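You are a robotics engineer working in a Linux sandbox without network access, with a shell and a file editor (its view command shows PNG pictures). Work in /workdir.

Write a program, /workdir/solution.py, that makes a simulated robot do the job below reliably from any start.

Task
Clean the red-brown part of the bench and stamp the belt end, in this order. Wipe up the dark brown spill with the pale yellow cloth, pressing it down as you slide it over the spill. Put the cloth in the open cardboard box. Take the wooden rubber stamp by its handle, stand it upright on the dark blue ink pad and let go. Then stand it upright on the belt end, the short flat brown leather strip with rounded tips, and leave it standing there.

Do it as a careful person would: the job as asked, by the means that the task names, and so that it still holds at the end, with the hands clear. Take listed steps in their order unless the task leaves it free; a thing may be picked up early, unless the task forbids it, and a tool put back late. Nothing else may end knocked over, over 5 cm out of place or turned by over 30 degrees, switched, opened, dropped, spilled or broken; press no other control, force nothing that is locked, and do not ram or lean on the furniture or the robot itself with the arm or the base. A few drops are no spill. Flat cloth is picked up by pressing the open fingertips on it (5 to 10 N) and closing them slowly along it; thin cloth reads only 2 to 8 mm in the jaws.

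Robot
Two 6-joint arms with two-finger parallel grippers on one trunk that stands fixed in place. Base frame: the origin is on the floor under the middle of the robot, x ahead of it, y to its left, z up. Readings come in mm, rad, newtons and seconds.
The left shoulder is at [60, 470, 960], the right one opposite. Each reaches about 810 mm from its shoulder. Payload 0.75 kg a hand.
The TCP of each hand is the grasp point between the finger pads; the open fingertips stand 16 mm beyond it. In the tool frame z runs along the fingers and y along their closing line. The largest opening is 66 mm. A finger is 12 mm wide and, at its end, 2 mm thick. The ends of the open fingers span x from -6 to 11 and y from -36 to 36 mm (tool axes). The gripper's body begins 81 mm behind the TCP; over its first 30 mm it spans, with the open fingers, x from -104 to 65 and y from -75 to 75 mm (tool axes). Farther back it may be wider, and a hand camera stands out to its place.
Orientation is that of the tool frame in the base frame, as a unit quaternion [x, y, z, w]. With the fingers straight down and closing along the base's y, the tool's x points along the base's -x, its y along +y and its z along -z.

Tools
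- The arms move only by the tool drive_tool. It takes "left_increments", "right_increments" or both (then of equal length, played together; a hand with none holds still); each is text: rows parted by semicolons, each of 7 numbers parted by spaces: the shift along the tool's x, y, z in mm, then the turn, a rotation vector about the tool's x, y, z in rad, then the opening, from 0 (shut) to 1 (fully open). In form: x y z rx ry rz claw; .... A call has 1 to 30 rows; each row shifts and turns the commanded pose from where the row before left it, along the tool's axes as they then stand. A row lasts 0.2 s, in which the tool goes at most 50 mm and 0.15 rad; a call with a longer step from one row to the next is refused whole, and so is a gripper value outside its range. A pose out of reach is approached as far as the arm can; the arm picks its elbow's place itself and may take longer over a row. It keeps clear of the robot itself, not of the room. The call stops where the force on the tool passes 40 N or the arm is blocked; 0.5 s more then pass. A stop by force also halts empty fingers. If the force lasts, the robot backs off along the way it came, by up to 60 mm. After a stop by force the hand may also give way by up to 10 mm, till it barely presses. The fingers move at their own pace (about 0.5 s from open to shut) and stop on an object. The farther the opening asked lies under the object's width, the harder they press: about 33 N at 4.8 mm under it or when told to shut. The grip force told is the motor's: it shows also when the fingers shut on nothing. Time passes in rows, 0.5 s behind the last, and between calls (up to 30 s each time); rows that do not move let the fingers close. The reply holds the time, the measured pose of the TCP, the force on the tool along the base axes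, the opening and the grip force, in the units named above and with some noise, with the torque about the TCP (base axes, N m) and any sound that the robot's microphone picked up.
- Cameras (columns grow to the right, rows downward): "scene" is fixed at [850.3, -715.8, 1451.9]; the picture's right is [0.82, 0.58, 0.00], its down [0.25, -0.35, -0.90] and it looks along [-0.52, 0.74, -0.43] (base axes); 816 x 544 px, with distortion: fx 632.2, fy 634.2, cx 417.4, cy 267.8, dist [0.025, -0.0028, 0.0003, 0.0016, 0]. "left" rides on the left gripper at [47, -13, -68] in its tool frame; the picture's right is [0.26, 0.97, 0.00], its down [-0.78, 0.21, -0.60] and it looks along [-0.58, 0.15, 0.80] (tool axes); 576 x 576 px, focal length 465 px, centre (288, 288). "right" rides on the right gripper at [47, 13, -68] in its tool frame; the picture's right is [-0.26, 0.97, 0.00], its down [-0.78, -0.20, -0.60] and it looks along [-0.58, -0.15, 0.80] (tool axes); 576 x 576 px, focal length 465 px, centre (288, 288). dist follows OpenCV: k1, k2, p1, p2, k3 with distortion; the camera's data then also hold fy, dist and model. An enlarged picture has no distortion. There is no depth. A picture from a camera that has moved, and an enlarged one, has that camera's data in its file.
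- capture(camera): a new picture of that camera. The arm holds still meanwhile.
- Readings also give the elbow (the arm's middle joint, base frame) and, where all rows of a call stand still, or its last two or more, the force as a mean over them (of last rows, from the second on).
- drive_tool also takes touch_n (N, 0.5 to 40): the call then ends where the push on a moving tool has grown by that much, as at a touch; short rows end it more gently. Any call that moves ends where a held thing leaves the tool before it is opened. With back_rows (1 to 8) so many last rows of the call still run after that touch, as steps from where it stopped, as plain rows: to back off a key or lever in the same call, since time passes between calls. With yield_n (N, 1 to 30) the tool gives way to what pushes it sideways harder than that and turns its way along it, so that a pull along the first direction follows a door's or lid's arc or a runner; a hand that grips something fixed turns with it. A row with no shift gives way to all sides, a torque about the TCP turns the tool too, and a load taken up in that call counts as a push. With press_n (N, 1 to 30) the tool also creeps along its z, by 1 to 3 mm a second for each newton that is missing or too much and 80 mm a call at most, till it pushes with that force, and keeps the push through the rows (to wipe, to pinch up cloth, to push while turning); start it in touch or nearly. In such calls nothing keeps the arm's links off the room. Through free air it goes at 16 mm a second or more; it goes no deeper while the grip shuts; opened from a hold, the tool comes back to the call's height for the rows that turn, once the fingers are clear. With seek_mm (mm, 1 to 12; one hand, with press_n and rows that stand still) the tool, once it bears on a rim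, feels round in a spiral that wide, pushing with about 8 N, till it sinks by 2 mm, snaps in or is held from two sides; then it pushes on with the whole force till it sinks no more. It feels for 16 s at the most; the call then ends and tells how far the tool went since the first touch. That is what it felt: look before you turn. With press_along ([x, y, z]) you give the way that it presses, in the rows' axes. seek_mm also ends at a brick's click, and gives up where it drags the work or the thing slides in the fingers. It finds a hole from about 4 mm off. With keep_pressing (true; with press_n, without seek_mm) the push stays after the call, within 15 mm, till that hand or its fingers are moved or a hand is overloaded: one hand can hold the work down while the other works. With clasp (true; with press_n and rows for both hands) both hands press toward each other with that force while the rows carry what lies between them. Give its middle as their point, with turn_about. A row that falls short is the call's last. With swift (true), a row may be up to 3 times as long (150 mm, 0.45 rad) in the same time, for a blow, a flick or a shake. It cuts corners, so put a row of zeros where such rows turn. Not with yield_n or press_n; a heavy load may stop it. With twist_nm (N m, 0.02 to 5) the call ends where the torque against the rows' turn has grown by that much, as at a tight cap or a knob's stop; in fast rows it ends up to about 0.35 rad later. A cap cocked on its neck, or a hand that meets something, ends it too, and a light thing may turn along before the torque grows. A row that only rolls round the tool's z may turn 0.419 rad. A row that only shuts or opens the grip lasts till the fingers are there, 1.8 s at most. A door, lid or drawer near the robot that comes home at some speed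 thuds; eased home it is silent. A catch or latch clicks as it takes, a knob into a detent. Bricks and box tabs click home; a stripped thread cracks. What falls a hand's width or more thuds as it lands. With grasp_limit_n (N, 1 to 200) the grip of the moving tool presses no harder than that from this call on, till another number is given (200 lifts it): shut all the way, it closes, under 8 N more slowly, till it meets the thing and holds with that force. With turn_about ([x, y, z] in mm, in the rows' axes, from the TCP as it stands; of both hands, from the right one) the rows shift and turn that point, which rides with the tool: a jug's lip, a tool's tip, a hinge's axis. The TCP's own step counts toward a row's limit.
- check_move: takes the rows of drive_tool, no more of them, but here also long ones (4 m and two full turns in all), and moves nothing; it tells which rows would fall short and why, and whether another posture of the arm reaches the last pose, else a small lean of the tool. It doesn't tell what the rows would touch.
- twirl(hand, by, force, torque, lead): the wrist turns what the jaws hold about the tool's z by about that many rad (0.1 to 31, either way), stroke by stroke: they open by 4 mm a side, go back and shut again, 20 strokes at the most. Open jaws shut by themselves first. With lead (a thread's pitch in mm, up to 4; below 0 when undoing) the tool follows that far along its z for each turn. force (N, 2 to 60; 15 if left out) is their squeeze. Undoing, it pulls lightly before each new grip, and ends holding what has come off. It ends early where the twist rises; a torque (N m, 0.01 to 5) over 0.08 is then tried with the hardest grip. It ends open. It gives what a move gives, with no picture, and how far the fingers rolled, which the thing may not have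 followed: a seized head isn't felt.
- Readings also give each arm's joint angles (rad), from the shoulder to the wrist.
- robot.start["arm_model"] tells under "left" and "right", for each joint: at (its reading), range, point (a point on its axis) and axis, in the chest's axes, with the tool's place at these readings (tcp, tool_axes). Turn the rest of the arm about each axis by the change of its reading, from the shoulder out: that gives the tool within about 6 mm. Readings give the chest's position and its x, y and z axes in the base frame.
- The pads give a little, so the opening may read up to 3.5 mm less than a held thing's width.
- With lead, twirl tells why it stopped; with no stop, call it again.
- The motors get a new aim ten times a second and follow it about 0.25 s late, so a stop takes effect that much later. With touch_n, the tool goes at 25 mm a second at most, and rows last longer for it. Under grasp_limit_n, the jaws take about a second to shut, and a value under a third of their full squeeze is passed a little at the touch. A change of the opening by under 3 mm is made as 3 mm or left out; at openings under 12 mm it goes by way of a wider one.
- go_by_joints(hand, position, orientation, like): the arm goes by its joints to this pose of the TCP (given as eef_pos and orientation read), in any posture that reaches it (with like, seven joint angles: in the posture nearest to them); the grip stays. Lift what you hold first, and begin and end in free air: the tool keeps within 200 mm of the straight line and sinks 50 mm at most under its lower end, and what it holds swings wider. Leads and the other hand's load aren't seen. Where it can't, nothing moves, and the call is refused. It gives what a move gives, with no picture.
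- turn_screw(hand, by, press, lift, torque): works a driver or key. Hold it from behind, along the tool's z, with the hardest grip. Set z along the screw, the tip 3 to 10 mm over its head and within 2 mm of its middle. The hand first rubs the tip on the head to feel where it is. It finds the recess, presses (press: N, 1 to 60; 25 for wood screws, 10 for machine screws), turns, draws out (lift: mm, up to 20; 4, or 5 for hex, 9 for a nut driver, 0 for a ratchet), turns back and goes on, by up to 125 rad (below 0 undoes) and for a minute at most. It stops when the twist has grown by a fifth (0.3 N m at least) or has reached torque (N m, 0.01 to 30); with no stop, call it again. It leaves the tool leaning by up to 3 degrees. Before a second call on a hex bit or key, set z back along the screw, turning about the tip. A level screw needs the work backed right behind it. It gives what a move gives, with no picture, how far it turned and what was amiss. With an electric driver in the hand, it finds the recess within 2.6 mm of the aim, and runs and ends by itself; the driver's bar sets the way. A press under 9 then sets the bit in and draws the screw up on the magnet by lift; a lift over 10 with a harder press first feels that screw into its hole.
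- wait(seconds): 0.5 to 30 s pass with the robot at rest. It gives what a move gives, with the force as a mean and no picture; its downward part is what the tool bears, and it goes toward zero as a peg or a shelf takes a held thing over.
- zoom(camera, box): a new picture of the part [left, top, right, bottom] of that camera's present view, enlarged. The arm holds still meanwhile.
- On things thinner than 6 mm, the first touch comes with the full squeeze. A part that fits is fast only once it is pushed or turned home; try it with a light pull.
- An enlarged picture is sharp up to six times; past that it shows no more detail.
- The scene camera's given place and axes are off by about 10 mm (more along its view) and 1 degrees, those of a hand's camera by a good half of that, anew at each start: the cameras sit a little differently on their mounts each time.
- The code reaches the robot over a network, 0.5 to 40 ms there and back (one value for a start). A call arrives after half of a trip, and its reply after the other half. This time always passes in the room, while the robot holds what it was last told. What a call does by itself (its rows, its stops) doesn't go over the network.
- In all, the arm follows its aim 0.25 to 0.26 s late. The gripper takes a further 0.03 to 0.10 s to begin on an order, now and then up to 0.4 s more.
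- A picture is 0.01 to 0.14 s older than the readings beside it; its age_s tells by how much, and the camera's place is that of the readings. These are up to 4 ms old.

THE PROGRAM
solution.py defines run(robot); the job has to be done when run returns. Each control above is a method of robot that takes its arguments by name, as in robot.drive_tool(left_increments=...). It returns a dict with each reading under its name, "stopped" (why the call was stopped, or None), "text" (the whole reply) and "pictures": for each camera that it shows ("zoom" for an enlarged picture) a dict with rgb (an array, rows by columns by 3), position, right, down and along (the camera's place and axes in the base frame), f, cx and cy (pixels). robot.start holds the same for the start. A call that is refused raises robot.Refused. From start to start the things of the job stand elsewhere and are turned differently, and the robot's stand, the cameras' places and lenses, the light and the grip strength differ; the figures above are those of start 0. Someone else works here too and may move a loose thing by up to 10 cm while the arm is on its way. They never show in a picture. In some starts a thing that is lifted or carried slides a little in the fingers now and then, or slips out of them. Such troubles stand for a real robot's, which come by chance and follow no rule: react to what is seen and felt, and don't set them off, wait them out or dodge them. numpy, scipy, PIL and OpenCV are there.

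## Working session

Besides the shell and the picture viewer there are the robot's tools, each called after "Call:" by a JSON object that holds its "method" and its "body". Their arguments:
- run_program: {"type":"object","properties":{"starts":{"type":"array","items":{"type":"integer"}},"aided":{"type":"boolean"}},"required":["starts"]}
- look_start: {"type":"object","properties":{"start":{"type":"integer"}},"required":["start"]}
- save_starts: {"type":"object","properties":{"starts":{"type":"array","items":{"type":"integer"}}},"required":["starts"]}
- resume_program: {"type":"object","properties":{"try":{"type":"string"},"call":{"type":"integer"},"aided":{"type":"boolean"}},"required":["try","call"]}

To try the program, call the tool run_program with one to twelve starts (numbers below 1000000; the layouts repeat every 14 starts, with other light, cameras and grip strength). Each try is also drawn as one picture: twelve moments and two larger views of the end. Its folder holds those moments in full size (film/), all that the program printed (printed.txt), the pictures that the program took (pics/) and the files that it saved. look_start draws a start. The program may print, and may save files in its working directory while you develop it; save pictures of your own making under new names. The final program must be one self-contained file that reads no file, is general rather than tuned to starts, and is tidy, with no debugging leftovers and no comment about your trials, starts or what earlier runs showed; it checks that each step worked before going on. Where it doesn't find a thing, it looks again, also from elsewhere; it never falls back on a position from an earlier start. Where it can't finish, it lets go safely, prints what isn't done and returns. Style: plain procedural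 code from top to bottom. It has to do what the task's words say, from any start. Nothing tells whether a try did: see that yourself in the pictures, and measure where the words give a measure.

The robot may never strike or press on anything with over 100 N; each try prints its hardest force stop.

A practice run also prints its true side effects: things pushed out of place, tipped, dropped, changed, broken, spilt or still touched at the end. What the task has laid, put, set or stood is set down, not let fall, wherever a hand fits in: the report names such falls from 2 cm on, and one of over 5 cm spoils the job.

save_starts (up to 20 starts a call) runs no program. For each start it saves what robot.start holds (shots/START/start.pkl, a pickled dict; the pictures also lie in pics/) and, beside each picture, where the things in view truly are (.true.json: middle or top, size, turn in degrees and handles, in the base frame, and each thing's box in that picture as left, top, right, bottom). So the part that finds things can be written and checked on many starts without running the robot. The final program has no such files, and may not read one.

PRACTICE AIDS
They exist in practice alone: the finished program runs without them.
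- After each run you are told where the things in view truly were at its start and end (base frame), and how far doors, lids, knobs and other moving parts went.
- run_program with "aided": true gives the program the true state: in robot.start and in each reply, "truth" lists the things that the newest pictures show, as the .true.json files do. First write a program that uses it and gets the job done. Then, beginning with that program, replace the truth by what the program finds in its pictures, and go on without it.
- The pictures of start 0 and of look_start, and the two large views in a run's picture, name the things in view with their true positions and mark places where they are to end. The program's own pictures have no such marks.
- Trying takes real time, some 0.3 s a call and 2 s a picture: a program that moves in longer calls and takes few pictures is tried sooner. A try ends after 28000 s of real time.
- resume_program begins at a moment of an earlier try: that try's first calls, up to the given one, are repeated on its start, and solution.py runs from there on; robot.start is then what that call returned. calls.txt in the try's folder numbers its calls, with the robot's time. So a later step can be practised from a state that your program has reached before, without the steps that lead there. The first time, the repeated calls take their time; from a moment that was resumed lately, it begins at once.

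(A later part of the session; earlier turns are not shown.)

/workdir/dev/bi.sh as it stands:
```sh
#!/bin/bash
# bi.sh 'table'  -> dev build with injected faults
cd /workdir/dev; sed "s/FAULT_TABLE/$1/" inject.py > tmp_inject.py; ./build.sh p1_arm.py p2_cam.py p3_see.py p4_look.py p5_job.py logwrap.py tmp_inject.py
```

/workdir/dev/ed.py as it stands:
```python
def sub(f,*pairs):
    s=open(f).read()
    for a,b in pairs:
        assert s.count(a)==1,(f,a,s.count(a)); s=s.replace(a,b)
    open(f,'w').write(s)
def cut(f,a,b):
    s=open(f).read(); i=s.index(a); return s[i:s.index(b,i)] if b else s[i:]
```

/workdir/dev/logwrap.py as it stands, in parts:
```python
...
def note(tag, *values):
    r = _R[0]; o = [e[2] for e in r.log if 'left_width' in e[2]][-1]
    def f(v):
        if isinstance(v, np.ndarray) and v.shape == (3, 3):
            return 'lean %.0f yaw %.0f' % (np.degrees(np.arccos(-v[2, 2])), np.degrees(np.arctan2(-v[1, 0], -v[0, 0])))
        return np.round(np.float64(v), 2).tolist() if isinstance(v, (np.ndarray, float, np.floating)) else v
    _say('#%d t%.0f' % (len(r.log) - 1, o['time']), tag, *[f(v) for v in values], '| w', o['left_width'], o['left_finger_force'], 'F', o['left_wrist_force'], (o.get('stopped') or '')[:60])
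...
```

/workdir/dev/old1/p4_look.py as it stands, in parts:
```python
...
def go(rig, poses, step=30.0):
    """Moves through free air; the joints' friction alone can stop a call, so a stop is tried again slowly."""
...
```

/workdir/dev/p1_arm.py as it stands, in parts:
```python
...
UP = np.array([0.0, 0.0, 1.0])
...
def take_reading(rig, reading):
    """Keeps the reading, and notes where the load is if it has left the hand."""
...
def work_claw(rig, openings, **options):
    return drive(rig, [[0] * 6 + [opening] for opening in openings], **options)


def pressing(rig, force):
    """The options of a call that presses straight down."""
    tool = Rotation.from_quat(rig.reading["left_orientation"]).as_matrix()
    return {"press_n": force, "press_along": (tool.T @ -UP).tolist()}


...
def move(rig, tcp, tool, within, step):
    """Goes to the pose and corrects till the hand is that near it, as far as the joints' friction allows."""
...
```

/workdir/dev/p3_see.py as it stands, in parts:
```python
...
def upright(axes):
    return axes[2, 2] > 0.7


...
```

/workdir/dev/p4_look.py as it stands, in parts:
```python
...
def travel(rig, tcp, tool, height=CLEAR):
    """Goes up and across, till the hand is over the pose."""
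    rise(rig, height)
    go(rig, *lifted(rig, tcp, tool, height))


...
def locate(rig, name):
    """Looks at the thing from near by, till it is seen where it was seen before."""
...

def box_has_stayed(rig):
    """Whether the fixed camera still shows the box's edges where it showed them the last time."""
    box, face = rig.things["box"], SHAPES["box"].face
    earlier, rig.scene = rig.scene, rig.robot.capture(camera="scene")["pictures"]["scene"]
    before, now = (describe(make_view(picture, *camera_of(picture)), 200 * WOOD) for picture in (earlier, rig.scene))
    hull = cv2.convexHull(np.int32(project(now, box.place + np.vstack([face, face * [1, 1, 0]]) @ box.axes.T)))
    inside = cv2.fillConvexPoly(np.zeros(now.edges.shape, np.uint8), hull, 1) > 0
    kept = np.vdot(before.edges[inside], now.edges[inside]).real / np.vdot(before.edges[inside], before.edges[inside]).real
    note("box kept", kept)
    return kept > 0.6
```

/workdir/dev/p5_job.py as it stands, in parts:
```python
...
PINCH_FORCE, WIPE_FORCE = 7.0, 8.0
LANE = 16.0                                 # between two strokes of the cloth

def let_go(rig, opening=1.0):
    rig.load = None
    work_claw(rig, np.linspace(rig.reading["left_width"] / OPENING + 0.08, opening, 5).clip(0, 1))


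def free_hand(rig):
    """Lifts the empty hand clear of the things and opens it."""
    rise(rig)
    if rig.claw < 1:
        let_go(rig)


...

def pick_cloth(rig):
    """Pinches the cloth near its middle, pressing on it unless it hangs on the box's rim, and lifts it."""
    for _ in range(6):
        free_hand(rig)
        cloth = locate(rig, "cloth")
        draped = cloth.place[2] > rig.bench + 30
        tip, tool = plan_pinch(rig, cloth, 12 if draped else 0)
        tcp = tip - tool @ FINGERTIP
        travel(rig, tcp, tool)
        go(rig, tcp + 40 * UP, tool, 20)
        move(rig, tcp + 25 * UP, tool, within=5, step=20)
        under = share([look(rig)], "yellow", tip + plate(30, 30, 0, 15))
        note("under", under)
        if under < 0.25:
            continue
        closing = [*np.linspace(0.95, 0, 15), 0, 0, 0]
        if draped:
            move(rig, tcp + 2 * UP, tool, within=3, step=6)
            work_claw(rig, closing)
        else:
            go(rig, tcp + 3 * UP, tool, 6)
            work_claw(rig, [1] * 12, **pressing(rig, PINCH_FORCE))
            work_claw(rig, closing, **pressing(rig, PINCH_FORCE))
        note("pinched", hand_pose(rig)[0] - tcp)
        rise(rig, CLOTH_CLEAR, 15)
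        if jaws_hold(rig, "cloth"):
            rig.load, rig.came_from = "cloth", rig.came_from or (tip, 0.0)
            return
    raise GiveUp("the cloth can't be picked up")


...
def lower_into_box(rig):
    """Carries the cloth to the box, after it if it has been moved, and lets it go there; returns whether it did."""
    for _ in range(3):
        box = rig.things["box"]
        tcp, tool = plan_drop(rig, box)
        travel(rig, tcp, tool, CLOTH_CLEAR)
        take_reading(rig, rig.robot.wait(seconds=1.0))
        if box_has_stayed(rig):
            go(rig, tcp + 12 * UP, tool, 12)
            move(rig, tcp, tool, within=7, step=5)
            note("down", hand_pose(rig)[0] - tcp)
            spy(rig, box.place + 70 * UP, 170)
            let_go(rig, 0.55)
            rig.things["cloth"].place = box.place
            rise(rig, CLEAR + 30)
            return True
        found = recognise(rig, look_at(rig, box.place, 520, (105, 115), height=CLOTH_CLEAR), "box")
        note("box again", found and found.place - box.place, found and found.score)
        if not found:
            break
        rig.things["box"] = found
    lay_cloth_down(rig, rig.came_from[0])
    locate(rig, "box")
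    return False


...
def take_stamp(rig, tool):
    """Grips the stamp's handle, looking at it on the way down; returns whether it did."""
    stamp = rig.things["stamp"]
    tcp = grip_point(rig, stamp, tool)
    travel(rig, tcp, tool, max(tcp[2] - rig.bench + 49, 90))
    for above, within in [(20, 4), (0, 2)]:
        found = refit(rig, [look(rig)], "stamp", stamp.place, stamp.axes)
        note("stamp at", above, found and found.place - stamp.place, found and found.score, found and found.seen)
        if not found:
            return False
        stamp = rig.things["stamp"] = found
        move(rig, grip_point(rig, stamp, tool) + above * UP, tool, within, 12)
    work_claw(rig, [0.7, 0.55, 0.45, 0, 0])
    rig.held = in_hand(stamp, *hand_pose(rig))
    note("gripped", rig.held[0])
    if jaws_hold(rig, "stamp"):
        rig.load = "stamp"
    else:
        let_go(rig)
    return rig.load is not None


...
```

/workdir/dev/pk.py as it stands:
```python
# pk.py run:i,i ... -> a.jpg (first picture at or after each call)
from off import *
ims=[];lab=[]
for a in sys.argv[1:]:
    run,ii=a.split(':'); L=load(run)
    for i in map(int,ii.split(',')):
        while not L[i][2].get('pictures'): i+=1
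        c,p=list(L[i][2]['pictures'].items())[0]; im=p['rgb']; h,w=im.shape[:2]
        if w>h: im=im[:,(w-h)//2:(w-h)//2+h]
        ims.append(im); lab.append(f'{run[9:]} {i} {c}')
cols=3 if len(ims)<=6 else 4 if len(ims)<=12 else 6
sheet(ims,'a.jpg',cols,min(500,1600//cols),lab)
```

Call:
{"method": "run_program", "body": {"starts": [1,2,5,6,7,9]}}

```text
start 1: the program ran to its end; ended at 298 s after 185 calls; force stops 0; side effects: office stamp tipped; office stamp was dropped, not set down; office stamp was not pressed home; picture: runs/018_start1/film.png
truly, at the start (base frame, mm): polishing cloth middle [701.0, 259.0, 886.0], its own corners [[600.0, 256.0, 886.0], [702.0, 163.0, 886.0], [798.0, 261.0, 888.0], [697.0, 354.0, 886.0]], 100% lying open; offcut box middle [466.0, -12.0, 920.0], turned 35.0 degrees; rubber stamp middle [576.0, 348.0, 924.0], turned 41.0 degrees; ink pad middle [392.0, 206.0, 892.0], turned -70.0 degrees; belt end blank middle [325.0, 113.0, 887.0], turned -45.0 degrees
truly, at the end (base frame, mm): offcut box middle [466.0, -12.0, 920.0], turned 35.0 degrees; rubber stamp middle [378.0, 190.0, 908.0], turned 108.0 degrees; ink pad middle [393.0, 206.0, 892.0], turned -70.0 degrees; belt end blank middle [325.0, 113.0, 887.0], turned -45.0 degrees
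truly, parts that move: sanding drum turns from 0 (shut) to 360 (open) degrees: 0 at the start, 0 to 0 on the way, 0 at the end; rotary tool switch slides from 0 (shut) to 7 (open) mm: 0 at the start, 0 to 0 on the way, 0 at the end
faults [('lower_into_box>travel>go', 1, 0.86), ('carry>go', 5, 0.9, 1)]
Stopped: the stamp doesn't stand on the belt. Not done: stand the stamp on the belt end.

start 2: the program ran to its end; ended at 366 s after 231 calls; force stops 0; side effects: office stamp tipped; scrap box was pushed out of place; office stamp was dropped, not set down; office stamp was not pressed home; picture: runs/018_start2/film.png
truly, at the start (base frame, mm): polishing cloth middle [701.0, 259.0, 886.0], its own corners [[600.0, 256.0, 886.0], [702.0, 163.0, 886.0], [798.0, 261.0, 888.0], [697.0, 354.0, 886.0]], 100% lying open; offcut box middle [489.0, -6.0, 920.0], turned -103.0 degrees; rubber stamp middle [503.0, 394.0, 924.0], turned -25.0 degrees; ink pad middle [373.0, 225.0, 892.0], turned -72.0 degrees; belt end blank middle [325.0, 113.0, 887.0], turned -45.0 degrees; small leather offcut middle [468.0, 43.0, 890.0], turned -104.0 degrees
truly, at the end (base frame, mm): polishing cloth middle [712.0, 260.0, 904.0], its own corners [[653.0, 252.0, 900.0], [705.0, 263.0, 891.0], [732.0, 226.0, 891.0], [713.0, 281.0, 886.0]], 23% lying open; offcut box middle [433.0, 61.0, 923.0], turned -162.0 degrees; rubber stamp middle [427.0, 298.0, 900.0], turned -68.0 degrees; ink pad middle [373.0, 225.0, 892.0], turned -72.0 degrees; small leather offcut middle [366.0, 71.0, 895.0], turned -161.0 degrees
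truly, parts that move: rotary tool switch slides from 0 (shut) to 7 (open) mm: 0 at the start, 0 to 0 on the way, 0 at the end; sanding drum turns from 0 (shut) to 360 (open) degrees: 0 at the start, 0 to 0 on the way, 0 at the end
faults [('lower_into_box>travel>go', 1, 0.8), ('carry>go', 2, 0.9, -1)]
Stopped: the stamp doesn't stand on the pad. Not done: stand the stamp on the ink pad; stand the stamp on the belt end.

start 5: the program ran to its end; ended at 314 s after 211 calls; force stops 0; side effects: office stamp tipped; office stamp was not pressed home; picture: runs/018_start5/film.png
truly, at the start (base frame, mm): polishing cloth middle [701.0, 259.0, 886.0], its own corners [[600.0, 256.0, 886.0], [702.0, 163.0, 886.0], [798.0, 261.0, 888.0], [697.0, 354.0, 886.0]], 100% lying open; offcut box middle [559.0, -85.0, 920.0], turned 132.0 degrees; rubber stamp middle [539.0, 410.0, 924.0], turned 146.0 degrees; ink pad middle [448.0, 107.0, 892.0], turned 138.0 degrees; belt end blank middle [325.0, 113.0, 887.0], turned -45.0 degrees; small leather offcut middle [505.0, -72.0, 890.0], turned 128.0 degrees
truly, at the end (base frame, mm): polishing cloth middle [525.0, -72.0, 903.0], its own corners [[512.0, -47.0, 892.0], [546.0, -91.0, 915.0], [581.0, -43.0, 892.0], [528.0, -74.0, 893.0]], 32% lying open; offcut box middle [559.0, -85.0, 920.0], turned 132.0 degrees; rubber stamp middle [399.0, 121.0, 906.0], turned 147.0 degrees; ink pad middle [448.0, 107.0, 892.0], turned 138.0 degrees; belt end blank middle [323.0, 111.0, 887.0], turned -47.0 degrees
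truly, parts that move: sanding drum turns from 0 (shut) to 360 (open) degrees: 0 at the start, 0 to 0 on the way, 0 at the end; rotary tool switch slides from 0 (shut) to 7 (open) mm: 0 at the start, 0 to 0 on the way, 0 at the end
faults [('lower_into_box>travel>go', 1, 0.76), ('carry>go', 5, 0.9, 1)]
#73 STOPPED stopped in row 9 (left hand): the held thing left the tool; the commanded pose is now the measured one [0.8, 0.0, 2.2]
Stopped: the stamp doesn't stand on the belt. Not done: stand the stamp on the belt end.

start 6: the program ran to its end; ended at 330 s after 211 calls; force stops 0; side effects: scrap box was pushed out of place; picture: runs/018_start6/film.png
truly, at the start (base frame, mm): polishing cloth middle [701.0, 259.0, 886.0], its own corners [[600.0, 256.0, 886.0], [702.0, 163.0, 886.0], [798.0, 261.0, 888.0], [697.0, 354.0, 886.0]], 100% lying open; offcut box middle [512.0, -76.0, 920.0], turned -51.0 degrees; rubber stamp middle [515.0, 364.0, 924.0], turned -60.0 degrees; ink pad middle [413.0, 264.0, 892.0], turned 123.0 degrees; belt end blank middle [325.0, 113.0, 887.0], turned -45.0 degrees
truly, at the end (base frame, mm): polishing cloth middle [670.0, 254.0, 934.0], its own corners [[637.0, 241.0, 902.0], [659.0, 245.0, 925.0], [753.0, 247.0, 936.0], [642.0, 286.0, 886.0]], 28% lying open; offcut box middle [734.0, 171.0, 920.0], turned -14.0 degrees; rubber stamp middle [515.0, 364.0, 924.0], turned -60.0 degrees; ink pad middle [413.0, 264.0, 892.0], turned 123.0 degrees; belt end blank middle [325.0, 113.0, 887.0], turned -45.0 degrees
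truly, parts that move: sanding drum turns from 0 (shut) to 360 (open) degrees: 0 at the start, 0 to 0 on the way, 0 at the end; rotary tool switch slides from 0 (shut) to 7 (open) mm: 0 at the start, 0 to 0 on the way, 0 at the end
faults [('lower_into_box>travel>go', 1, 0.8), ('carry>go', 2, 0.3, -1)]
Stopped: the cloth can't be picked up. Not done: put the cloth in the box; stand the stamp on the ink pad; stand the stamp on the belt end.

start 7: the program ran to its end; ended at 233 s after 155 calls; force stops 0; side effects: office stamp tipped; office stamp was not pressed home; picture: runs/018_start7/film.png
truly, at the start (base frame, mm): polishing cloth middle [701.0, 259.0, 886.0], its own corners [[600.0, 256.0, 886.0], [702.0, 163.0, 886.0], [798.0, 261.0, 888.0], [697.0, 354.0, 886.0]], 100% lying open; offcut box middle [510.0, -6.0, 920.0], turned -109.0 degrees; rubber stamp middle [564.0, 316.0, 924.0], turned -73.0 degrees; ink pad middle [394.0, 258.0, 892.0], turned -69.0 degrees; belt end blank middle [325.0, 113.0, 887.0], turned -45.0 degrees; small leather offcut middle [495.0, 45.0, 890.0], turned -111.0 degrees; small leather offcut middle [465.0, -39.0, 890.0], turned -108.0 degrees
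truly, at the end (base frame, mm): polishing cloth middle [514.0, 52.0, 905.0], its own corners [[471.0, 82.0, 952.0], [472.0, 66.0, 890.0], [501.0, 4.0, 893.0], [516.0, 77.0, 891.0]], 27% lying open; offcut box middle [510.0, -6.0, 920.0], turned -110.0 degrees; rubber stamp middle [532.0, 294.0, 900.0], turned -80.0 degrees; ink pad middle [394.0, 258.0, 892.0], turned -69.0 degrees; belt end blank middle [325.0, 113.0, 887.0], turned -45.0 degrees; small leather offcut middle [495.0, 45.0, 890.0], turned -111.0 degrees
faults [('lower_into_box>travel>go', 1, 0.86), ('carry>go', 2, 0.3, -1)]
Stopped: the stamp doesn't stand on the pad. Not done: stand the stamp on the ink pad; stand the stamp on the belt end.

start 9: the program ran to its end; ended at 259 s after 172 calls; force stops 0; side effects: none; picture: runs/018_start9/film.png
truly, at the start (base frame, mm): polishing cloth middle [701.0, 259.0, 886.0], its own corners [[600.0, 256.0, 886.0], [702.0, 163.0, 886.0], [798.0, 261.0, 888.0], [697.0, 354.0, 886.0]], 100% lying open; offcut box middle [523.0, -23.0, 920.0], turned -125.0 degrees; rubber stamp middle [506.0, 342.0, 924.0], turned -166.0 degrees; ink pad middle [409.0, 283.0, 892.0], turned 142.0 degrees; belt end blank middle [325.0, 113.0, 887.0], turned -45.0 degrees
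truly, at the end (base frame, mm): polishing cloth middle [528.0, -35.0, 907.0], its own corners [[500.0, -2.0, 890.0], [511.0, -33.0, 890.0], [538.0, -73.0, 893.0], [546.0, -21.0, 893.0]], 29% lying open; offcut box middle [523.0, -25.0, 920.0], turned -126.0 degrees; rubber stamp middle [326.0, 115.0, 928.0], turned -44.0 degrees; ink pad middle [409.0, 283.0, 892.0], turned 142.0 degrees; belt end blank middle [325.0, 113.0, 887.0], turned -45.0 degrees
truly, parts that move: sanding drum turns from 0 (shut) to 360 (open) degrees: 0 at the start, 0 to 0 on the way, 0 at the end; rotary tool switch slides from 0 (shut) to 7 (open) mm: 0 at the start, 0 to 0 on the way, 0 at the end
faults [('lower_into_box>travel>go', 1, 0.8), ('carry>go', 5, 0.9, -1)]
The job is done.
```

```bash
cd /workdir && for s in 2 6 5 9 7; do echo == $s; sed -n '/INJECT (.lower/,/locate stamp/p' runs/018_start$s/notes.txt | cut -c1-120 | grep -v "patch\|draped 0" | sed 's/ F \[.*//' | head -19; done
```

```text
== 2
INJECT ('lower_into_box>travel>go', 1, 0.8) 9 12
#57 t112 SLIPPED cloth | w 0.0 25.7
#62 t117 draped 30 | w 65.9 0.0
#62 t117 in box 0.1 [482.12, 103.0, 954.67] | w 65.9 0.0
#65 t120 draped 29 | w 65.9 0.0
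#65 t120 locate cloth [-1.21, 0.21, -0.0] [0.0, 0.0, 0.0] | w 65.9 0.0
#65 t120 plan 4.68 24.29 [482.01, 104.63, 956.67] lean 12 yaw -41 | w 65.9 0.0
#70 t125 under 0.73 | w 65.9 0.1
#73 t131 pinched [-2.65, -0.19, 3.06] | w 0.0 26.2
#78 t138 draped 32 | w 65.9 0.1
#78 t138 locate cloth [1.02, -0.76, 0.0] [0.0, 0.0, 0.0] | w 65.9 0.1
#78 t138 plan 4.78 24.29 [482.01, 104.63, 956.67] lean 12 yaw -41 | w 65.9 0.1
#83 t143 under 0.58 | w 65.9 0.0
#85 t150 pinched [-1.12, 2.53, 0.29] | w 3.0 33.2
#86 t152 plan 33.06 22.97 [487.72, 1.98, 934.67] lean 24 yaw -48 | w 2.2 33.0
#89 t155 box kept 0.05 | w 2.2 32.6
#92 t159 box again None None | w 2.2 33.1
#92 t159 plan 9.9 51.93 lean 33 yaw -18 | w 2.2 33.1
#100 t175 locate box [-53.59, 63.89, 0.0] [0.79, 0.72, 0.89] | w 65.9 0.0
== 6
INJECT ('lower_into_box>travel>go', 1, 0.8) 11 14
#99 t197 SLIPPED cloth | w 0.0 24.1
#104 t202 draped 24 | w 66.0 0.0
#104 t202 in box 0.0 [526.79, 10.01, 953.86] | w 66.0 0.0
#107 t204 draped 21 | w 66.0 0.0
#107 t204 locate cloth [0.42, -0.77, -0.0] [0.0, 0.0, 0.0] | w 66.0 0.0
#107 t204 plan 11.84 33.09 [528.87, 9.17, 955.86] lean 36 yaw -45 | w 66.0 0.0
#112 t209 under 0.36 | w 66.0 0.1
#114 t216 pinched [0.54, 0.9, -0.32] | w 4.6 33.0
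#115 t218 plan 54.7 20.27 [494.82, -58.71, 945.86] lean 39 yaw -51 | w 3.2 33.0
#118 t221 box kept 0.25 | w 3.2 32.7
#121 t225 box again None None | w 3.2 32.9
#121 t225 plan 10.05 51.93 lean 33 yaw -18 | w 3.2 32.9
#129 t242 locate box None None | w 66.0 0.1
#153 t274 locate box [1.15, -0.03, 0.0] [0.72, 0.92, 0.89] | w 66.0 0.0
#156 t276 draped 15 | w 66.0 0.0
#156 t276 in box 0.03 [706.7, 245.43, 953.86] | w 66.0 0.0
#159 t278 draped 15 | w 66.0 0.0
#159 t278 locate cloth [0.0, 0.0, 0.0] [0.0, 0.0, 0.0] | w 66.0 0.0
== 5
INJECT ('lower_into_box>travel>go', 1, 0.76) 11 15
#57 t110 SLIPPED cloth | w 0.0 25.2
#62 t114 draped 1 | w 65.9 0.1
#62 t114 in box 0.02 [551.23, 60.94, 884.7] | w 65.9 0.1
#65 t117 draped 3 | w 65.9 0.1
#65 t117 locate cloth [-6.21, -7.12, 0.0] [0.0, 0.0, 0.0] | w 65.9 0.1
#65 t117 plan 19.11 20.61 [526.0, 70.0, 886.7] lean 21 yaw -41 | w 65.9 0.1
#70 t122 under 0.76 | w 65.9 0.1
#73 STOPPED stopped in row 9 (left hand): the held thing left the tool; the commanded pose is now the measured one [0.8,
#73 t129 pinched [-1.48, -2.2, 0.18] | w 27.0 0.0
#74 t132 plan 64.47 20.56 [541.18, -60.14, 958.7] lean 48 yaw -48 | w 2.9 30.7
#77 t135 box kept 0.86 | w 2.9 30.6
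#79 t139 down [0.38, 0.72, -3.95] | w 2.9 31.0
#86 t147 in box 0.11 None | w 65.9 0.0
#89 t151 locate stamp [-0.68, -0.02, 0.0] [0.93, 1.0, 1.0] | w 65.9 0.1
== 9
INJECT ('lower_into_box>travel>go', 1, 0.8) 10 13
#57 t107 SLIPPED cloth | w 0.0 24.1
#62 t113 draped 17 | w 65.9 0.0
#62 t113 in box 0.05 [516.08, 79.43, 956.26] | w 65.9 0.0
#65 t115 draped 14 | w 65.9 0.0
#65 t115 locate cloth [-4.55, -4.04, 0.0] [0.0, 0.0, 0.0] | w 65.9 0.0
#65 t115 plan 16.24 21.65 [512.7, 77.01, 958.26] lean 30 yaw 4 | w 65.9 0.0
#70 t120 under 0.41 | w 65.9 0.1
#72 t132 pinched [-0.52, 1.27, 5.93] | w 2.6 16.5
#73 t135 plan 39.7 18.43 [530.29, -16.53, 936.26] lean 33 yaw -46 | w 2.6 16.4
#76 t138 box kept 0.83 | w 2.6 15.9
#78 t142 down [0.66, -0.59, -1.48] | w 2.6 16.2
#85 t151 in box 0.1 None | w 65.9 0.0
#88 t155 locate stamp [0.45, 0.17, 0.0] [0.9, 1.0, 0.98] | w 65.9 0.0
== 7
INJECT ('lower_into_box>travel>go', 1, 0.86) 10 12
#57 t120 SLIPPED cloth | w 0.0 23.5
#62 t126 in box 0.08 None | w 66.0 0.2
#65 t129 locate stamp [-0.36, -0.2, 0.0] [0.87, 1.0, 0.99] | w 66.0 0.0
```

```bash
cd /workdir && for s in 1 2 5 7 9; do echo == $s; sed -n '/INJECT (.carry/,$p' runs/018_start$s/notes.txt | cut -c1-130 | sed 's/ F \[.*//' | head -13; done
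```

```text
== 1
INJECT ('carry>go', 5, 0.9, 1) 3 4
#109 t175 SLIPPED stamp | w 0.0 26.0
#114 t181 locate stamp [-63.13, -3.07, 15.66] [0.64, 1.0, 1.0] | w 66.0 0.1
#117 t185 locate stamp [0.83, 0.78, 0.44] [0.78, 1.0, 0.99] | w 66.0 0.1
#120 t188 locate pad [0.45, 0.32, 0.0] [0.84, 0.91, 0.92] | w 66.0 0.1
#120 t188 plan 0.01 29.9 lean 40 yaw -164 1.92 | w 66.0 0.1
#123 t195 stamp at 20 None None None | w 66.0 0.1
#127 t202 locate stamp [2.08, -0.26, -3.26] [0.84, 1.0, 1.0] | w 66.0 0.0
#130 t204 locate pad [-0.03, -0.0, 0.0] [0.82, 0.89, 0.85] | w 66.0 0.2
#130 t204 plan 0.0 31.43 lean 40 yaw -162 1.92 | w 66.0 0.2
#133 t211 stamp at 20 None None None | w 66.0 0.1
#137 t218 locate stamp [0.07, -0.27, 0.15] [0.85, 1.0, 1.0] | w 66.0 0.0
#140 t220 locate pad [0.08, -0.22, 0.0] [0.83, 0.89, 0.92] | w 66.0 0.1
== 2
INJECT ('carry>go', 2, 0.9, -1) 5 6
#155 t273 SLIPPED stamp | w 0.0 25.4
#160 t279 locate stamp [45.76, 0.36, 15.05] [0.79, 1.0, 0.95] | w 65.9 0.1
#163 t284 locate stamp [-0.47, -0.01, 1.18] [0.73, 1.0, 0.81] | w 65.9 0.1
#166 t287 locate pad [-0.06, -0.42, 0.0] [0.89, 1.0, 1.0] | w 65.9 0.1
#166 t287 plan 0.09 31.4 lean 35 yaw 21 1.89 | w 65.9 0.1
#169 t292 stamp at 20 None None None | w 65.9 0.0
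#173 t296 locate stamp [0.13, -0.05, 0.1] [0.79, 1.0, 0.97] | w 65.9 0.0
#176 t299 locate pad [0.27, 0.23, 0.0] [0.88, 1.0, 1.0] | w 65.9 0.0
#176 t299 plan 0.09 31.76 lean 35 yaw 22 1.89 | w 65.9 0.0
#179 t303 stamp at 20 None None None | w 65.9 0.0
#183 t308 locate stamp [-0.03, -0.01, -0.34] [0.8, 1.0, 0.95] | w 65.9 0.0
#186 t311 locate pad [-0.29, -0.37, 0.0] [0.88, 1.0, 1.0] | w 65.9 0.0
== 5
INJECT ('carry>go', 5, 0.9, 1) 3 4
#135 t209 SLIPPED stamp | w 0.0 25.5
#140 t216 locate stamp [-52.44, -37.32, 12.49] [0.69, 0.97, 0.9] | w 65.9 0.1
#143 t221 locate stamp [1.29, -1.02, -2.5] [0.83, 1.0, 0.91] | w 65.9 0.1
#146 t224 locate pad [0.5, 0.25, 0.0] [0.89, 0.76, 1.0] | w 65.9 0.1
#146 t224 plan 0.09 35.44 lean 35 yaw -122 2.41 | w 65.9 0.1
#149 t229 stamp at 20 None None None | w 65.9 0.1
#153 t235 locate stamp [-0.4, 0.78, 1.91] [0.79, 1.0, 0.91] | w 65.9 0.0
#156 t237 locate pad [0.31, 0.34, 0.0] [0.88, 0.77, 1.0] | w 65.9 0.1
#156 t237 plan 0.0 30.64 lean 40 yaw -121 2.4 | w 65.9 0.1
#159 t242 stamp at 20 None None None | w 65.9 0.1
#163 t248 locate stamp [-0.05, 0.1, 0.76] [0.79, 1.0, 0.94] | w 65.9 0.0
#166 t250 locate pad [0.03, 0.03, 0.0] [0.89, 0.76, 1.0] | w 65.9 0.1
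== 7
INJECT ('carry>go', 2, 0.3, -1) 1 5
#79 t147 SLIPPED stamp | w 0.0 21.5
#84 t152 locate stamp [56.05, -5.39, 15.8] [0.86, 1.0, 0.93] | w 66.0 0.1
#87 t156 locate stamp [-0.24, -0.25, -0.43] [0.83, 1.0, 0.9] | w 66.0 0.0
#90 t160 locate pad [-0.15, 0.61, 0.0] [0.94, 1.0, 0.99] | w 66.0 0.0
#90 t160 plan 0.09 30.52 lean 35 yaw 11 1.95 | w 66.0 0.0
#93 t163 stamp at 20 None None None | w 66.0 0.0
#97 t167 locate stamp [0.22, 0.33, 0.23] [0.86, 1.0, 0.92] | w 66.0 0.0
#100 t170 locate pad [-0.08, -0.68, 0.0] [0.94, 1.0, 1.0] | w 66.0 0.1
#100 t170 plan 0.09 30.16 lean 35 yaw 11 1.94 | w 66.0 0.1
#103 t174 stamp at 20 None None None | w 66.0 0.0
#107 t178 locate stamp [-0.11, 0.15, -0.08] [0.85, 1.0, 0.92] | w 66.0 0.0
#110 t181 locate pad [0.47, 0.36, 0.0] [0.94, 1.0, 1.0] | w 66.0 0.1
== 9
INJECT ('carry>go', 5, 0.9, -1) 5 6
#135 t214 SLIPPED stamp | w 0.0 23.3
#141 t222 locate stamp [57.6, 23.43, 0.0] [0.84, 0.85, 0.99] | w 65.9 0.1
#144 t226 locate stamp [0.18, 0.11, 0.0] [0.85, 1.0, 0.96] | w 65.9 0.0
#147 t229 locate belt [-0.17, -0.09, 0.0] [0.62, 1.0, 0.94] | w 65.9 0.1
#147 t229 off belt [15.09, -125.61, -0.35] 0.85 0.62 | w 65.9 0.1
#147 t229 plan 0.75 109.37 lean 0 yaw 4 | w 65.9 0.1
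#150 t234 stamp at 20 [-0.42, 0.84, 0.0] 0.89 1.0 | w 65.9 0.0
#153 t236 stamp at 0 [-0.0, -0.08, 0.0] 0.89 1.0 | w 65.9 0.1
#155 t239 gripped [3.62, -0.33, 54.16] | w 21.8 30.5
#160 t244 held [0.14, -0.4, -0.55] [-0.47, -0.32, -0.2] 0.91 0.7 | w 21.8 30.9
#160 t244 target [0.81, -1.27, -1.11] 0.95 0.89 0.75 | w 21.8 30.9
#161 t245 hover [-0.2, 1.42, 16.53] | w 21.8 31.1
```

```bash
cd /workdir/dev && python pk.py 018_start1:117,123 018_start2:169,85 018_start5:149 018_start7:93
```

```text
(no output)
```

View /workdir/dev/a.jpg

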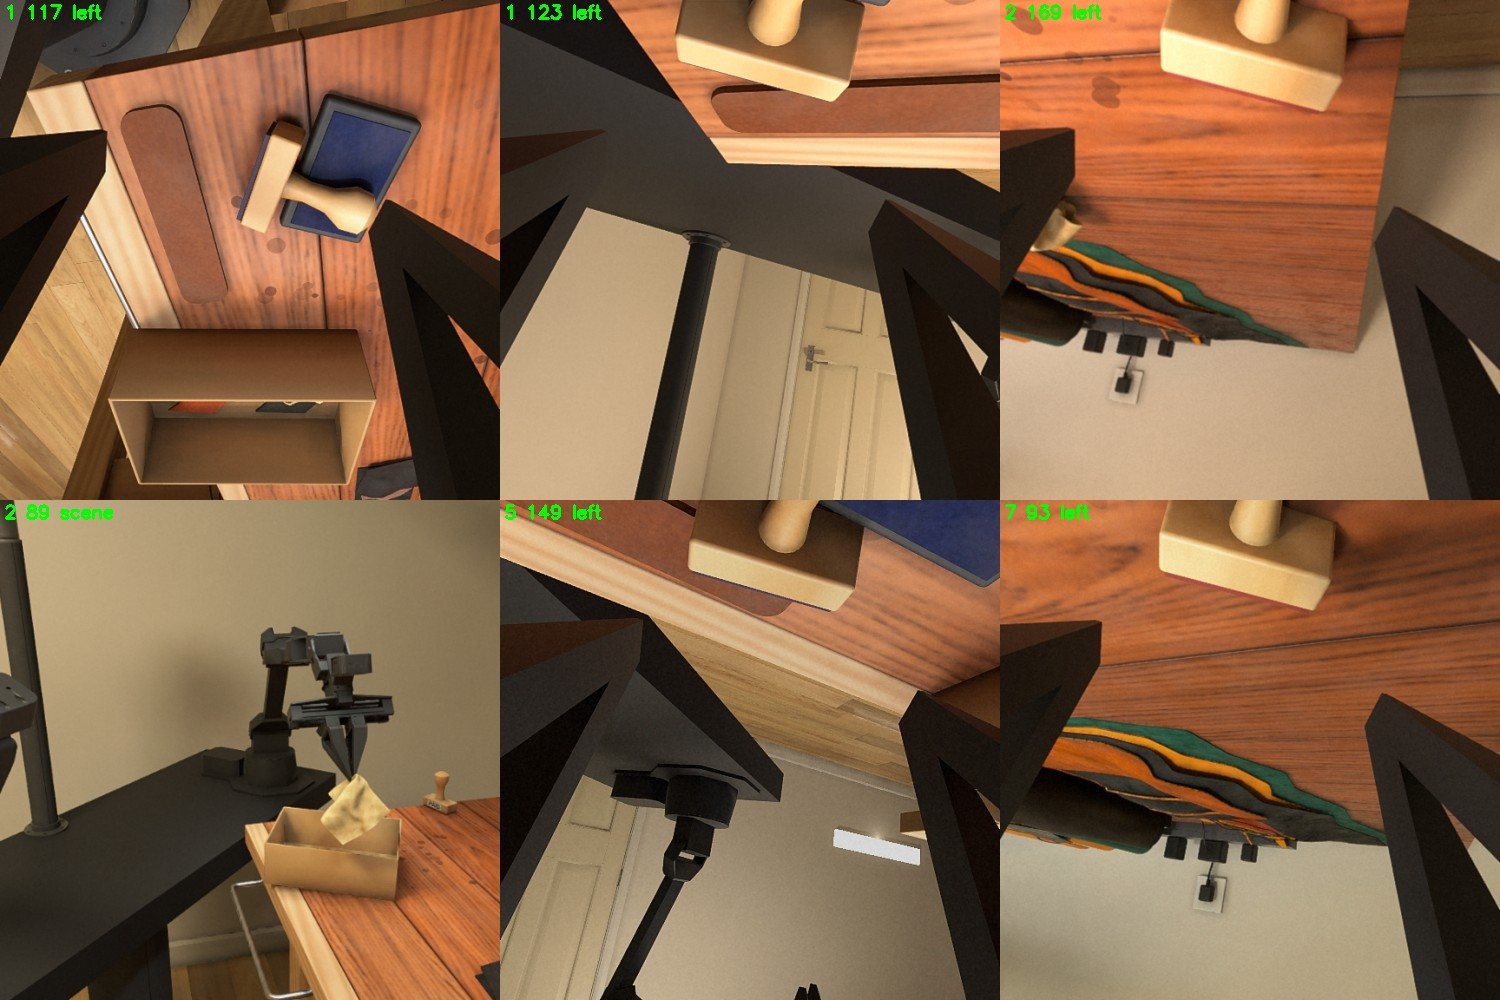

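```bash
cd /workdir/dev && python - <<'E'
from ed import *
sub('p4_look.py',('''def box_has_stayed(rig):''','''def scene_picture(rig):
    take_reading(rig, rig.robot.wait(seconds=1.0))
    return rig.robot.capture(camera="scene")["pictures"]["scene"]


def box_has_stayed(rig):'''),('''rig.scene, rig.robot.capture(camera="scene")["pictures"]["scene"]''','''rig.scene, scene_picture(rig)'''))
sub('p5_job.py',
('''        take_reading(rig, rig.robot.wait(seconds=1.0))
''',''),
('''    travel(rig, tcp, tool, max(tcp[2] - rig.bench + 49, 90))
''','''    travel(rig, tcp, tool, stamp.place[2] - rig.bench + 105)
    if not upright(stamp.axes):
        go(rig, tcp + 32 * UP, tool, 15)
'''),
('''LANE = 16.0 ''','''CLOSING = [*np.linspace(0.95, 0, 15), 0, 0, 0]
LANE = 16.0 '''),
(cut('p5_job.py','def pick_cloth(','        tip, tool = plan_pinch'),'''def pinch_on_bench(rig, tcp, tool):
    go(rig, tcp + 3 * UP, tool, 6)
    work_claw(rig, [1] * 12, **pressing(rig, PINCH_FORCE))
    work_claw(rig, CLOSING, **pressing(rig, PINCH_FORCE))


def pinch_on_rim(rig, tcp, tool):
    """Shuts the fingers on the folds over the box's rim, and lets go again if the box comes up with them."""
    move(rig, tcp, tool, within=3, step=6)
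    rig.scene = scene_picture(rig)
    work_claw(rig, CLOSING)
    go(rig, tcp + 35 * UP, tool, 6)
    if not box_has_stayed(rig):
        go(rig, tcp, tool, 4)
        let_go(rig)
        locate(rig, "box")


def pick_cloth(rig):
    """Pinches the cloth near its middle and lifts it."""
    for attempt in range(6):
        free_hand(rig)
        cloth = locate(rig, "cloth")
        draped = cloth.place[2] > rig.bench + 30
'''),
(cut('p5_job.py','        closing = [','        note("pinched"'),'''        if draped:
            pinch_on_rim(rig, tcp + (6, 3, 0)[attempt % 3] * UP, tool)
        else:
            pinch_on_bench(rig, tcp, tool)
'''))
E
./bi.sh '[[("lower_into_box>travel>go",1,0.7),("lower_into_box>travel>go",1,0.76),("lower_into_box>travel>go",1,0.8),("lower_into_box>travel>go",1,0.86)],[("carry>go",2,0.6,1),("carry>go",2,0.9,-1),("carry>go",5,0.9,1),("carry>go",5,0.9,-1),("carry>go",2,0.3,-1)]]'
```

```text
1459 ../solution.py
```

Call:
{"method": "run_program", "body": {"starts": [1,2,5,6,7]}}

```text
start 1: the program ran to its end; ended at 265 s after 165 calls; force stops 0; side effects: none; picture: runs/019_start1/film.png
truly, at the start (base frame, mm): polishing cloth middle [701.0, 259.0, 886.0], its own corners [[600.0, 256.0, 886.0], [702.0, 163.0, 886.0], [798.0, 261.0, 888.0], [697.0, 354.0, 886.0]], 100% lying open; offcut box middle [466.0, -12.0, 920.0], turned 35.0 degrees; rubber stamp middle [576.0, 348.0, 924.0], turned 41.0 degrees; ink pad middle [392.0, 206.0, 892.0], turned -70.0 degrees; belt end blank middle [325.0, 113.0, 887.0], turned -45.0 degrees
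truly, at the end (base frame, mm): polishing cloth middle [474.0, 66.0, 925.0], its own corners [[437.0, 81.0, 905.0], [450.0, 41.0, 898.0], [531.0, 57.0, 900.0], [448.0, 62.0, 937.0]], 23% lying open; offcut box middle [459.0, -7.0, 920.0], turned 32.0 degrees; rubber stamp middle [576.0, 348.0, 924.0], turned 41.0 degrees; ink pad middle [392.0, 206.0, 892.0], turned -70.0 degrees; belt end blank middle [325.0, 113.0, 887.0], turned -45.0 degrees; small leather offcut middle [483.0, 44.0, 890.0], turned 26.0 degrees
truly, parts that move: sanding drum turns from 0 (shut) to 360 (open) degrees: 0 at the start, 0 to 0 on the way, 0 at the end; rotary tool switch slides from 0 (shut) to 7 (open) mm: 0 at the start, 0 to 0 on the way, 0 at the end
faults [('lower_into_box>travel>go', 1, 0.86), ('carry>go', 5, 0.9, 1)]
#155 STOPPED stopped in row 13 (left hand): the held thing left the tool; the commanded pose is now the measured one [7.8, -8.9, 6.6]
Stopped: the cloth can't be picked up. Not done: put the cloth in the box; stand the stamp on the ink pad; stand the stamp on the belt end.

start 2: the program ran to its end; ended at 452 s after 294 calls; force stops 0; side effects: office stamp tipped; picture: runs/019_start2/film.png
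truly, at the start (base frame, mm): polishing cloth middle [701.0, 259.0, 886.0], its own corners [[600.0, 256.0, 886.0], [702.0, 163.0, 886.0], [798.0, 261.0, 888.0], [697.0, 354.0, 886.0]], 100% lying open; offcut box middle [489.0, -6.0, 920.0], turned -103.0 degrees; rubber stamp middle [503.0, 394.0, 924.0], turned -25.0 degrees; ink pad middle [373.0, 225.0, 892.0], turned -72.0 degrees; belt end blank middle [325.0, 113.0, 887.0], turned -45.0 degrees; small leather offcut middle [468.0, 43.0, 890.0], turned -104.0 degrees
truly, at the end (base frame, mm): polishing cloth middle [500.0, -15.0, 905.0], its own corners [[445.0, 23.0, 890.0], [502.0, -14.0, 890.0], [466.0, -23.0, 894.0], [533.0, -15.0, 896.0]], 27% lying open; offcut box middle [489.0, -6.0, 920.0], turned -103.0 degrees; rubber stamp middle [396.0, 232.0, 919.0], turned 111.0 degrees; ink pad middle [373.0, 225.0, 892.0], turned -72.0 degrees; belt end blank middle [325.0, 113.0, 887.0], turned -45.0 degrees; small leather offcut middle [468.0, 43.0, 890.0], turned -104.0 degrees
truly, parts that move: rotary tool switch slides from 0 (shut) to 7 (open) mm: 0 at the start, 0 to 0 on the way, 0 at the end; sanding drum turns from 0 (shut) to 360 (open) degrees: 0 at the start, 0 to 0 on the way, 0 at the end
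faults [('lower_into_box>travel>go', 1, 0.8), ('carry>go', 2, 0.9, -1)]
Stopped: not found: stamp. Not done: stand the stamp on the ink pad; stand the stamp on the belt end.

start 5: the program ran to its end; ended at 182 s after 117 calls; force stops 0; side effects: none; picture: runs/019_start5/film.png
truly, at the start (base frame, mm): polishing cloth middle [701.0, 259.0, 886.0], its own corners [[600.0, 256.0, 886.0], [702.0, 163.0, 886.0], [798.0, 261.0, 888.0], [697.0, 354.0, 886.0]], 100% lying open; offcut box middle [559.0, -85.0, 920.0], turned 132.0 degrees; rubber stamp middle [539.0, 410.0, 924.0], turned 146.0 degrees; ink pad middle [448.0, 107.0, 892.0], turned 138.0 degrees; belt end blank middle [325.0, 113.0, 887.0], turned -45.0 degrees; small leather offcut middle [505.0, -72.0, 890.0], turned 128.0 degrees
truly, at the end (base frame, mm): polishing cloth middle [543.0, 43.0, 916.0], its own corners [[477.0, 47.0, 886.0], [546.0, 38.0, 919.0], [604.0, 2.0, 902.0], [530.0, 51.0, 887.0]], 28% lying open; offcut box middle [559.0, -85.0, 920.0], turned 132.0 degrees; rubber stamp middle [539.0, 410.0, 924.0], turned 146.0 degrees; ink pad middle [448.0, 107.0, 892.0], turned 138.0 degrees; belt end blank middle [325.0, 113.0, 887.0], turned -45.0 degrees
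truly, parts that move: sanding drum turns from 0 (shut) to 360 (open) degrees: 0 at the start, 0 to 0 on the way, 0 at the end; rotary tool switch slides from 0 (shut) to 7 (open) mm: 0 at the start, 0 to 0 on the way, 0 at the end
faults [('lower_into_box>travel>go', 1, 0.76), ('carry>go', 5, 0.9, 1)]
Stopped: the cloth can't be made out. Not done: put the cloth in the box; stand the stamp on the ink pad; stand the stamp on the belt end.

start 6: the program ran to its end; ended at 278 s after 181 calls; force stops 0; side effects: none; picture: runs/019_start6/film.png
truly, at the start (base frame, mm): polishing cloth middle [701.0, 259.0, 886.0], its own corners [[600.0, 256.0, 886.0], [702.0, 163.0, 886.0], [798.0, 261.0, 888.0], [697.0, 354.0, 886.0]], 100% lying open; offcut box middle [512.0, -76.0, 920.0], turned -51.0 degrees; rubber stamp middle [515.0, 364.0, 924.0], turned -60.0 degrees; ink pad middle [413.0, 264.0, 892.0], turned 123.0 degrees; belt end blank middle [325.0, 113.0, 887.0], turned -45.0 degrees
truly, at the end (base frame, mm): polishing cloth middle [498.0, -59.0, 906.0], its own corners [[450.0, -3.0, 891.0], [493.0, -59.0, 890.0], [523.0, -111.0, 890.0], [493.0, -23.0, 892.0]], 31% lying open; offcut box middle [512.0, -76.0, 920.0], turned -51.0 degrees; rubber stamp middle [325.0, 114.0, 928.0], turned -45.0 degrees; ink pad middle [413.0, 265.0, 892.0], turned 123.0 degrees; belt end blank middle [325.0, 113.0, 887.0], turned -45.0 degrees
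truly, parts that move: sanding drum turns from 0 (shut) to 360 (open) degrees: 0 at the start, 0 to 0 on the way, 0 at the end; rotary tool switch slides from 0 (shut) to 7 (open) mm: 0 at the start, 0 to 0 on the way, 0 at the end
faults [('lower_into_box>travel>go', 1, 0.8), ('carry>go', 2, 0.3, -1)]
The job is done.

start 7: the program ran to its end; ended at 271 s after 180 calls; force stops 0; side effects: none; picture: runs/019_start7/film.png
truly, at the start (base frame, mm): polishing cloth middle [701.0, 259.0, 886.0], its own corners [[600.0, 256.0, 886.0], [702.0, 163.0, 886.0], [798.0, 261.0, 888.0], [697.0, 354.0, 886.0]], 100% lying open; offcut box middle [510.0, -6.0, 920.0], turned -109.0 degrees; rubber stamp middle [564.0, 316.0, 924.0], turned -73.0 degrees; ink pad middle [394.0, 258.0, 892.0], turned -69.0 degrees; belt end blank middle [325.0, 113.0, 887.0], turned -45.0 degrees; small leather offcut middle [495.0, 45.0, 890.0], turned -111.0 degrees; small leather offcut middle [465.0, -39.0, 890.0], turned -108.0 degrees
truly, at the end (base frame, mm): polishing cloth middle [516.0, 46.0, 901.0], its own corners [[463.0, 61.0, 890.0], [475.0, 35.0, 892.0], [539.0, -13.0, 895.0], [508.0, 74.0, 890.0]], 37% lying open; offcut box middle [510.0, -6.0, 920.0], turned -110.0 degrees; rubber stamp middle [326.0, 112.0, 928.0], turned -45.0 degrees; ink pad middle [394.0, 258.0, 892.0], turned -69.0 degrees; belt end blank middle [325.0, 113.0, 887.0], turned -45.0 degrees; small leather offcut middle [495.0, 45.0, 890.0], turned -111.0 degrees
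faults [('lower_into_box>travel>go', 1, 0.86), ('carry>go', 2, 0.3, -1)]
#100 STOPPED stopped in row 5 (left hand): the held thing left the tool; the commanded pose is now the measured one [-3.4, 0.6, -3.3]
The job is done.
```

```bash
cd /workdir; for s in 1 2 5 6; do echo == $s; sed -n '/INJECT (.lower/,/locate stamp/p' runs/019_start$s/notes.txt | cut -c1-110 | grep -v "patch\|draped 0\| plan " | sed 's/ F \[.*//' | head -24; done
```

```text
== 1
INJECT ('lower_into_box>travel>go', 1, 0.86) 11 13
#57 t121 SLIPPED cloth | w 0.0 23.9
#62 t126 draped 13 | w 66.0 0.1
#62 t126 in box 0.07 [455.74, 70.65, 957.4] | w 66.0 0.1
#65 t128 draped 13 | w 66.0 0.0
#65 t128 locate cloth [-3.26, -2.32, 0.0] [0.0, 0.0, 0.0] | w 66.0 0.0
#70 t133 under 0.34 | w 66.0 0.1
#77 t143 box kept 0.65 | w 0.0 24.3
#77 t143 pinched [-0.58, -2.56, 37.62] | w 0.0 24.3
#82 t151 draped 13 | w 66.0 0.1
#82 t151 locate cloth [0.0, 0.0, 0.0] [0.0, 0.0, 0.0] | w 66.0 0.1
#87 t155 under 0.36 | w 66.0 0.1
#94 t167 box kept 0.63 | w 0.0 25.9
#94 t167 pinched [-1.64, -2.38, 35.9] | w 0.0 25.9
#99 t174 draped 13 | w 66.0 0.1
#99 t174 locate cloth [0.0, 0.0, 0.0] [0.0, 0.0, 0.0] | w 66.0 0.1
#104 t179 under 0.37 | w 66.0 0.0
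#111 t196 box kept 0.42 | w 3.2 12.5
#117 t204 locate box [-1.01, 3.34, 0.0] [0.72, 0.86, 0.82] | w 66.0 0.1
#117 t204 pinched [-99.59, 9.86, 127.65] | w 66.0 0.1
#120 t206 draped 11 | w 66.0 0.1
#120 t206 locate cloth [-0.59, 3.41, 0.0] [0.0, 0.0, 0.0] | w 66.0 0.1
#125 t210 under 0.31 | w 66.0 0.0
#132 t222 box kept 0.61 | w 0.0 23.2
== 2
INJECT ('lower_into_box>travel>go', 1, 0.8) 9 12
#57 t115 SLIPPED cloth | w 0.0 25.5
#62 t120 draped 19 | w 65.9 0.2
#62 t120 in box 0.13 [473.82, 104.37, 955.2] | w 65.9 0.2
#65 t122 draped 20 | w 65.9 0.1
#65 t122 locate cloth [-1.69, 0.08, 0.0] [0.0, 0.0, 0.0] | w 65.9 0.1
#70 t126 under 0.85 | w 65.9 0.1
#77 t138 box kept 0.6 | w 1.9 33.5
#83 t146 locate box [0.37, 1.48, 0.0] [0.61, 0.84, 0.92] | w 65.6 0.1
#83 t146 pinched [-109.4, -17.22, 136.42] | w 65.6 0.1
#86 t148 draped 21 | w 65.6 0.0
#86 t148 locate cloth [-7.73, -0.86, 0.0] [0.0, 0.0, 0.0] | w 65.6 0.0
#91 t153 under 0.49 | w 65.6 0.1
#98 t168 box kept 0.62 | w 2.4 20.4
#98 t168 pinched [-1.46, -1.47, 33.65] | w 2.4 20.4
#102 t174 box kept 0.53 | w 2.2 20.8
#105 t179 box again [-0.54, 0.8, 0.0] 0.55 | w 2.2 20.2
#108 t183 box kept 0.85 | w 2.2 20.7
#110 t187 down [1.05, -0.41, 1.27] | w 2.2 20.1
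#117 t197 in box 0.15 None | w 65.9 0.1
#120 t201 locate stamp [-0.3, -0.51, 0.0] [0.84, 1.0, 0.96] | w 65.9 0.2
== 5
INJECT ('lower_into_box>travel>go', 1, 0.76) 11 15
#57 t122 SLIPPED cloth | w 0.0 24.4
#62 t127 draped 2 | w 65.9 0.0
#62 t127 in box 0.05 [556.77, 46.33, 883.81] | w 65.9 0.0
#65 t129 draped 4 | w 65.9 0.0
#65 t129 locate cloth [-14.22, -6.93, 70.0] [0.0, 0.0, 0.0] | w 65.9 0.0
#68 t132 draped 4 | w 65.9 0.2
#68 t132 locate cloth [0.0, 0.0, 0.0] [0.0, 0.0, 0.0] | w 65.9 0.2
#73 t137 under 0.09 | w 65.9 0.0
#77 t141 draped 4 | w 65.9 0.0
#77 t141 locate cloth [0.0, 0.0, 0.0] [0.0, 0.0, 0.0] | w 65.9 0.0
#82 t146 under 0.1 | w 65.9 0.1
#86 t150 draped 4 | w 65.9 0.1
#86 t150 locate cloth [0.0, 0.0, 0.0] [0.0, 0.0, 0.0] | w 65.9 0.1
#91 t155 under 0.11 | w 65.9 0.2
#95 t159 draped 4 | w 65.9 0.0
#95 t159 locate cloth [0.0, 0.0, 0.0] [0.0, 0.0, 0.0] | w 65.9 0.0
#100 t164 under 0.1 | w 65.9 0.2
#104 t168 draped 3 | w 65.9 0.1
#104 t168 locate cloth [16.13, 1.08, -70.0] [0.0, 0.0, 0.0] | w 65.9 0.1
#107 t170 draped 4 | w 65.9 0.0
#107 t170 locate cloth [-16.13, -1.08, 70.0] [0.0, 0.0, 0.0] | w 65.9 0.0
#110 t174 draped 2 | w 65.9 0.1
#110 t174 locate cloth [15.94, 9.33, -70.0] [0.0, 0.0, 0.0] | w 65.9 0.1
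== 6
INJECT ('lower_into_box>travel>go', 1, 0.8) 11 14
#57 t120 SLIPPED cloth | w 0.0 24.8
#62 t126 draped 29 | w 66.0 0.0
#62 t126 in box 0.03 [519.81, 14.82, 953.99] | w 66.0 0.0
#65 t128 draped 29 | w 66.0 0.0
#65 t128 locate cloth [-2.68, 1.72, 0.0] [0.0, 0.0, 0.0] | w 66.0 0.0
#70 t132 under 0.89 | w 66.0 0.0
#77 t148 box kept 0.62 | w 3.0 9.0
#77 t148 pinched [2.64, 1.36, 34.36] | w 3.0 9.0
#81 t153 box kept 0.67 | w 3.0 9.3
#83 t157 down [0.39, 0.03, 0.19] | w 3.0 9.2
#90 t165 in box 0.06 None | w 66.0 0.1
#93 t169 locate stamp [0.35, 0.22, 0.0] [0.87, 1.0, 0.98] | w 66.0 0.1
```

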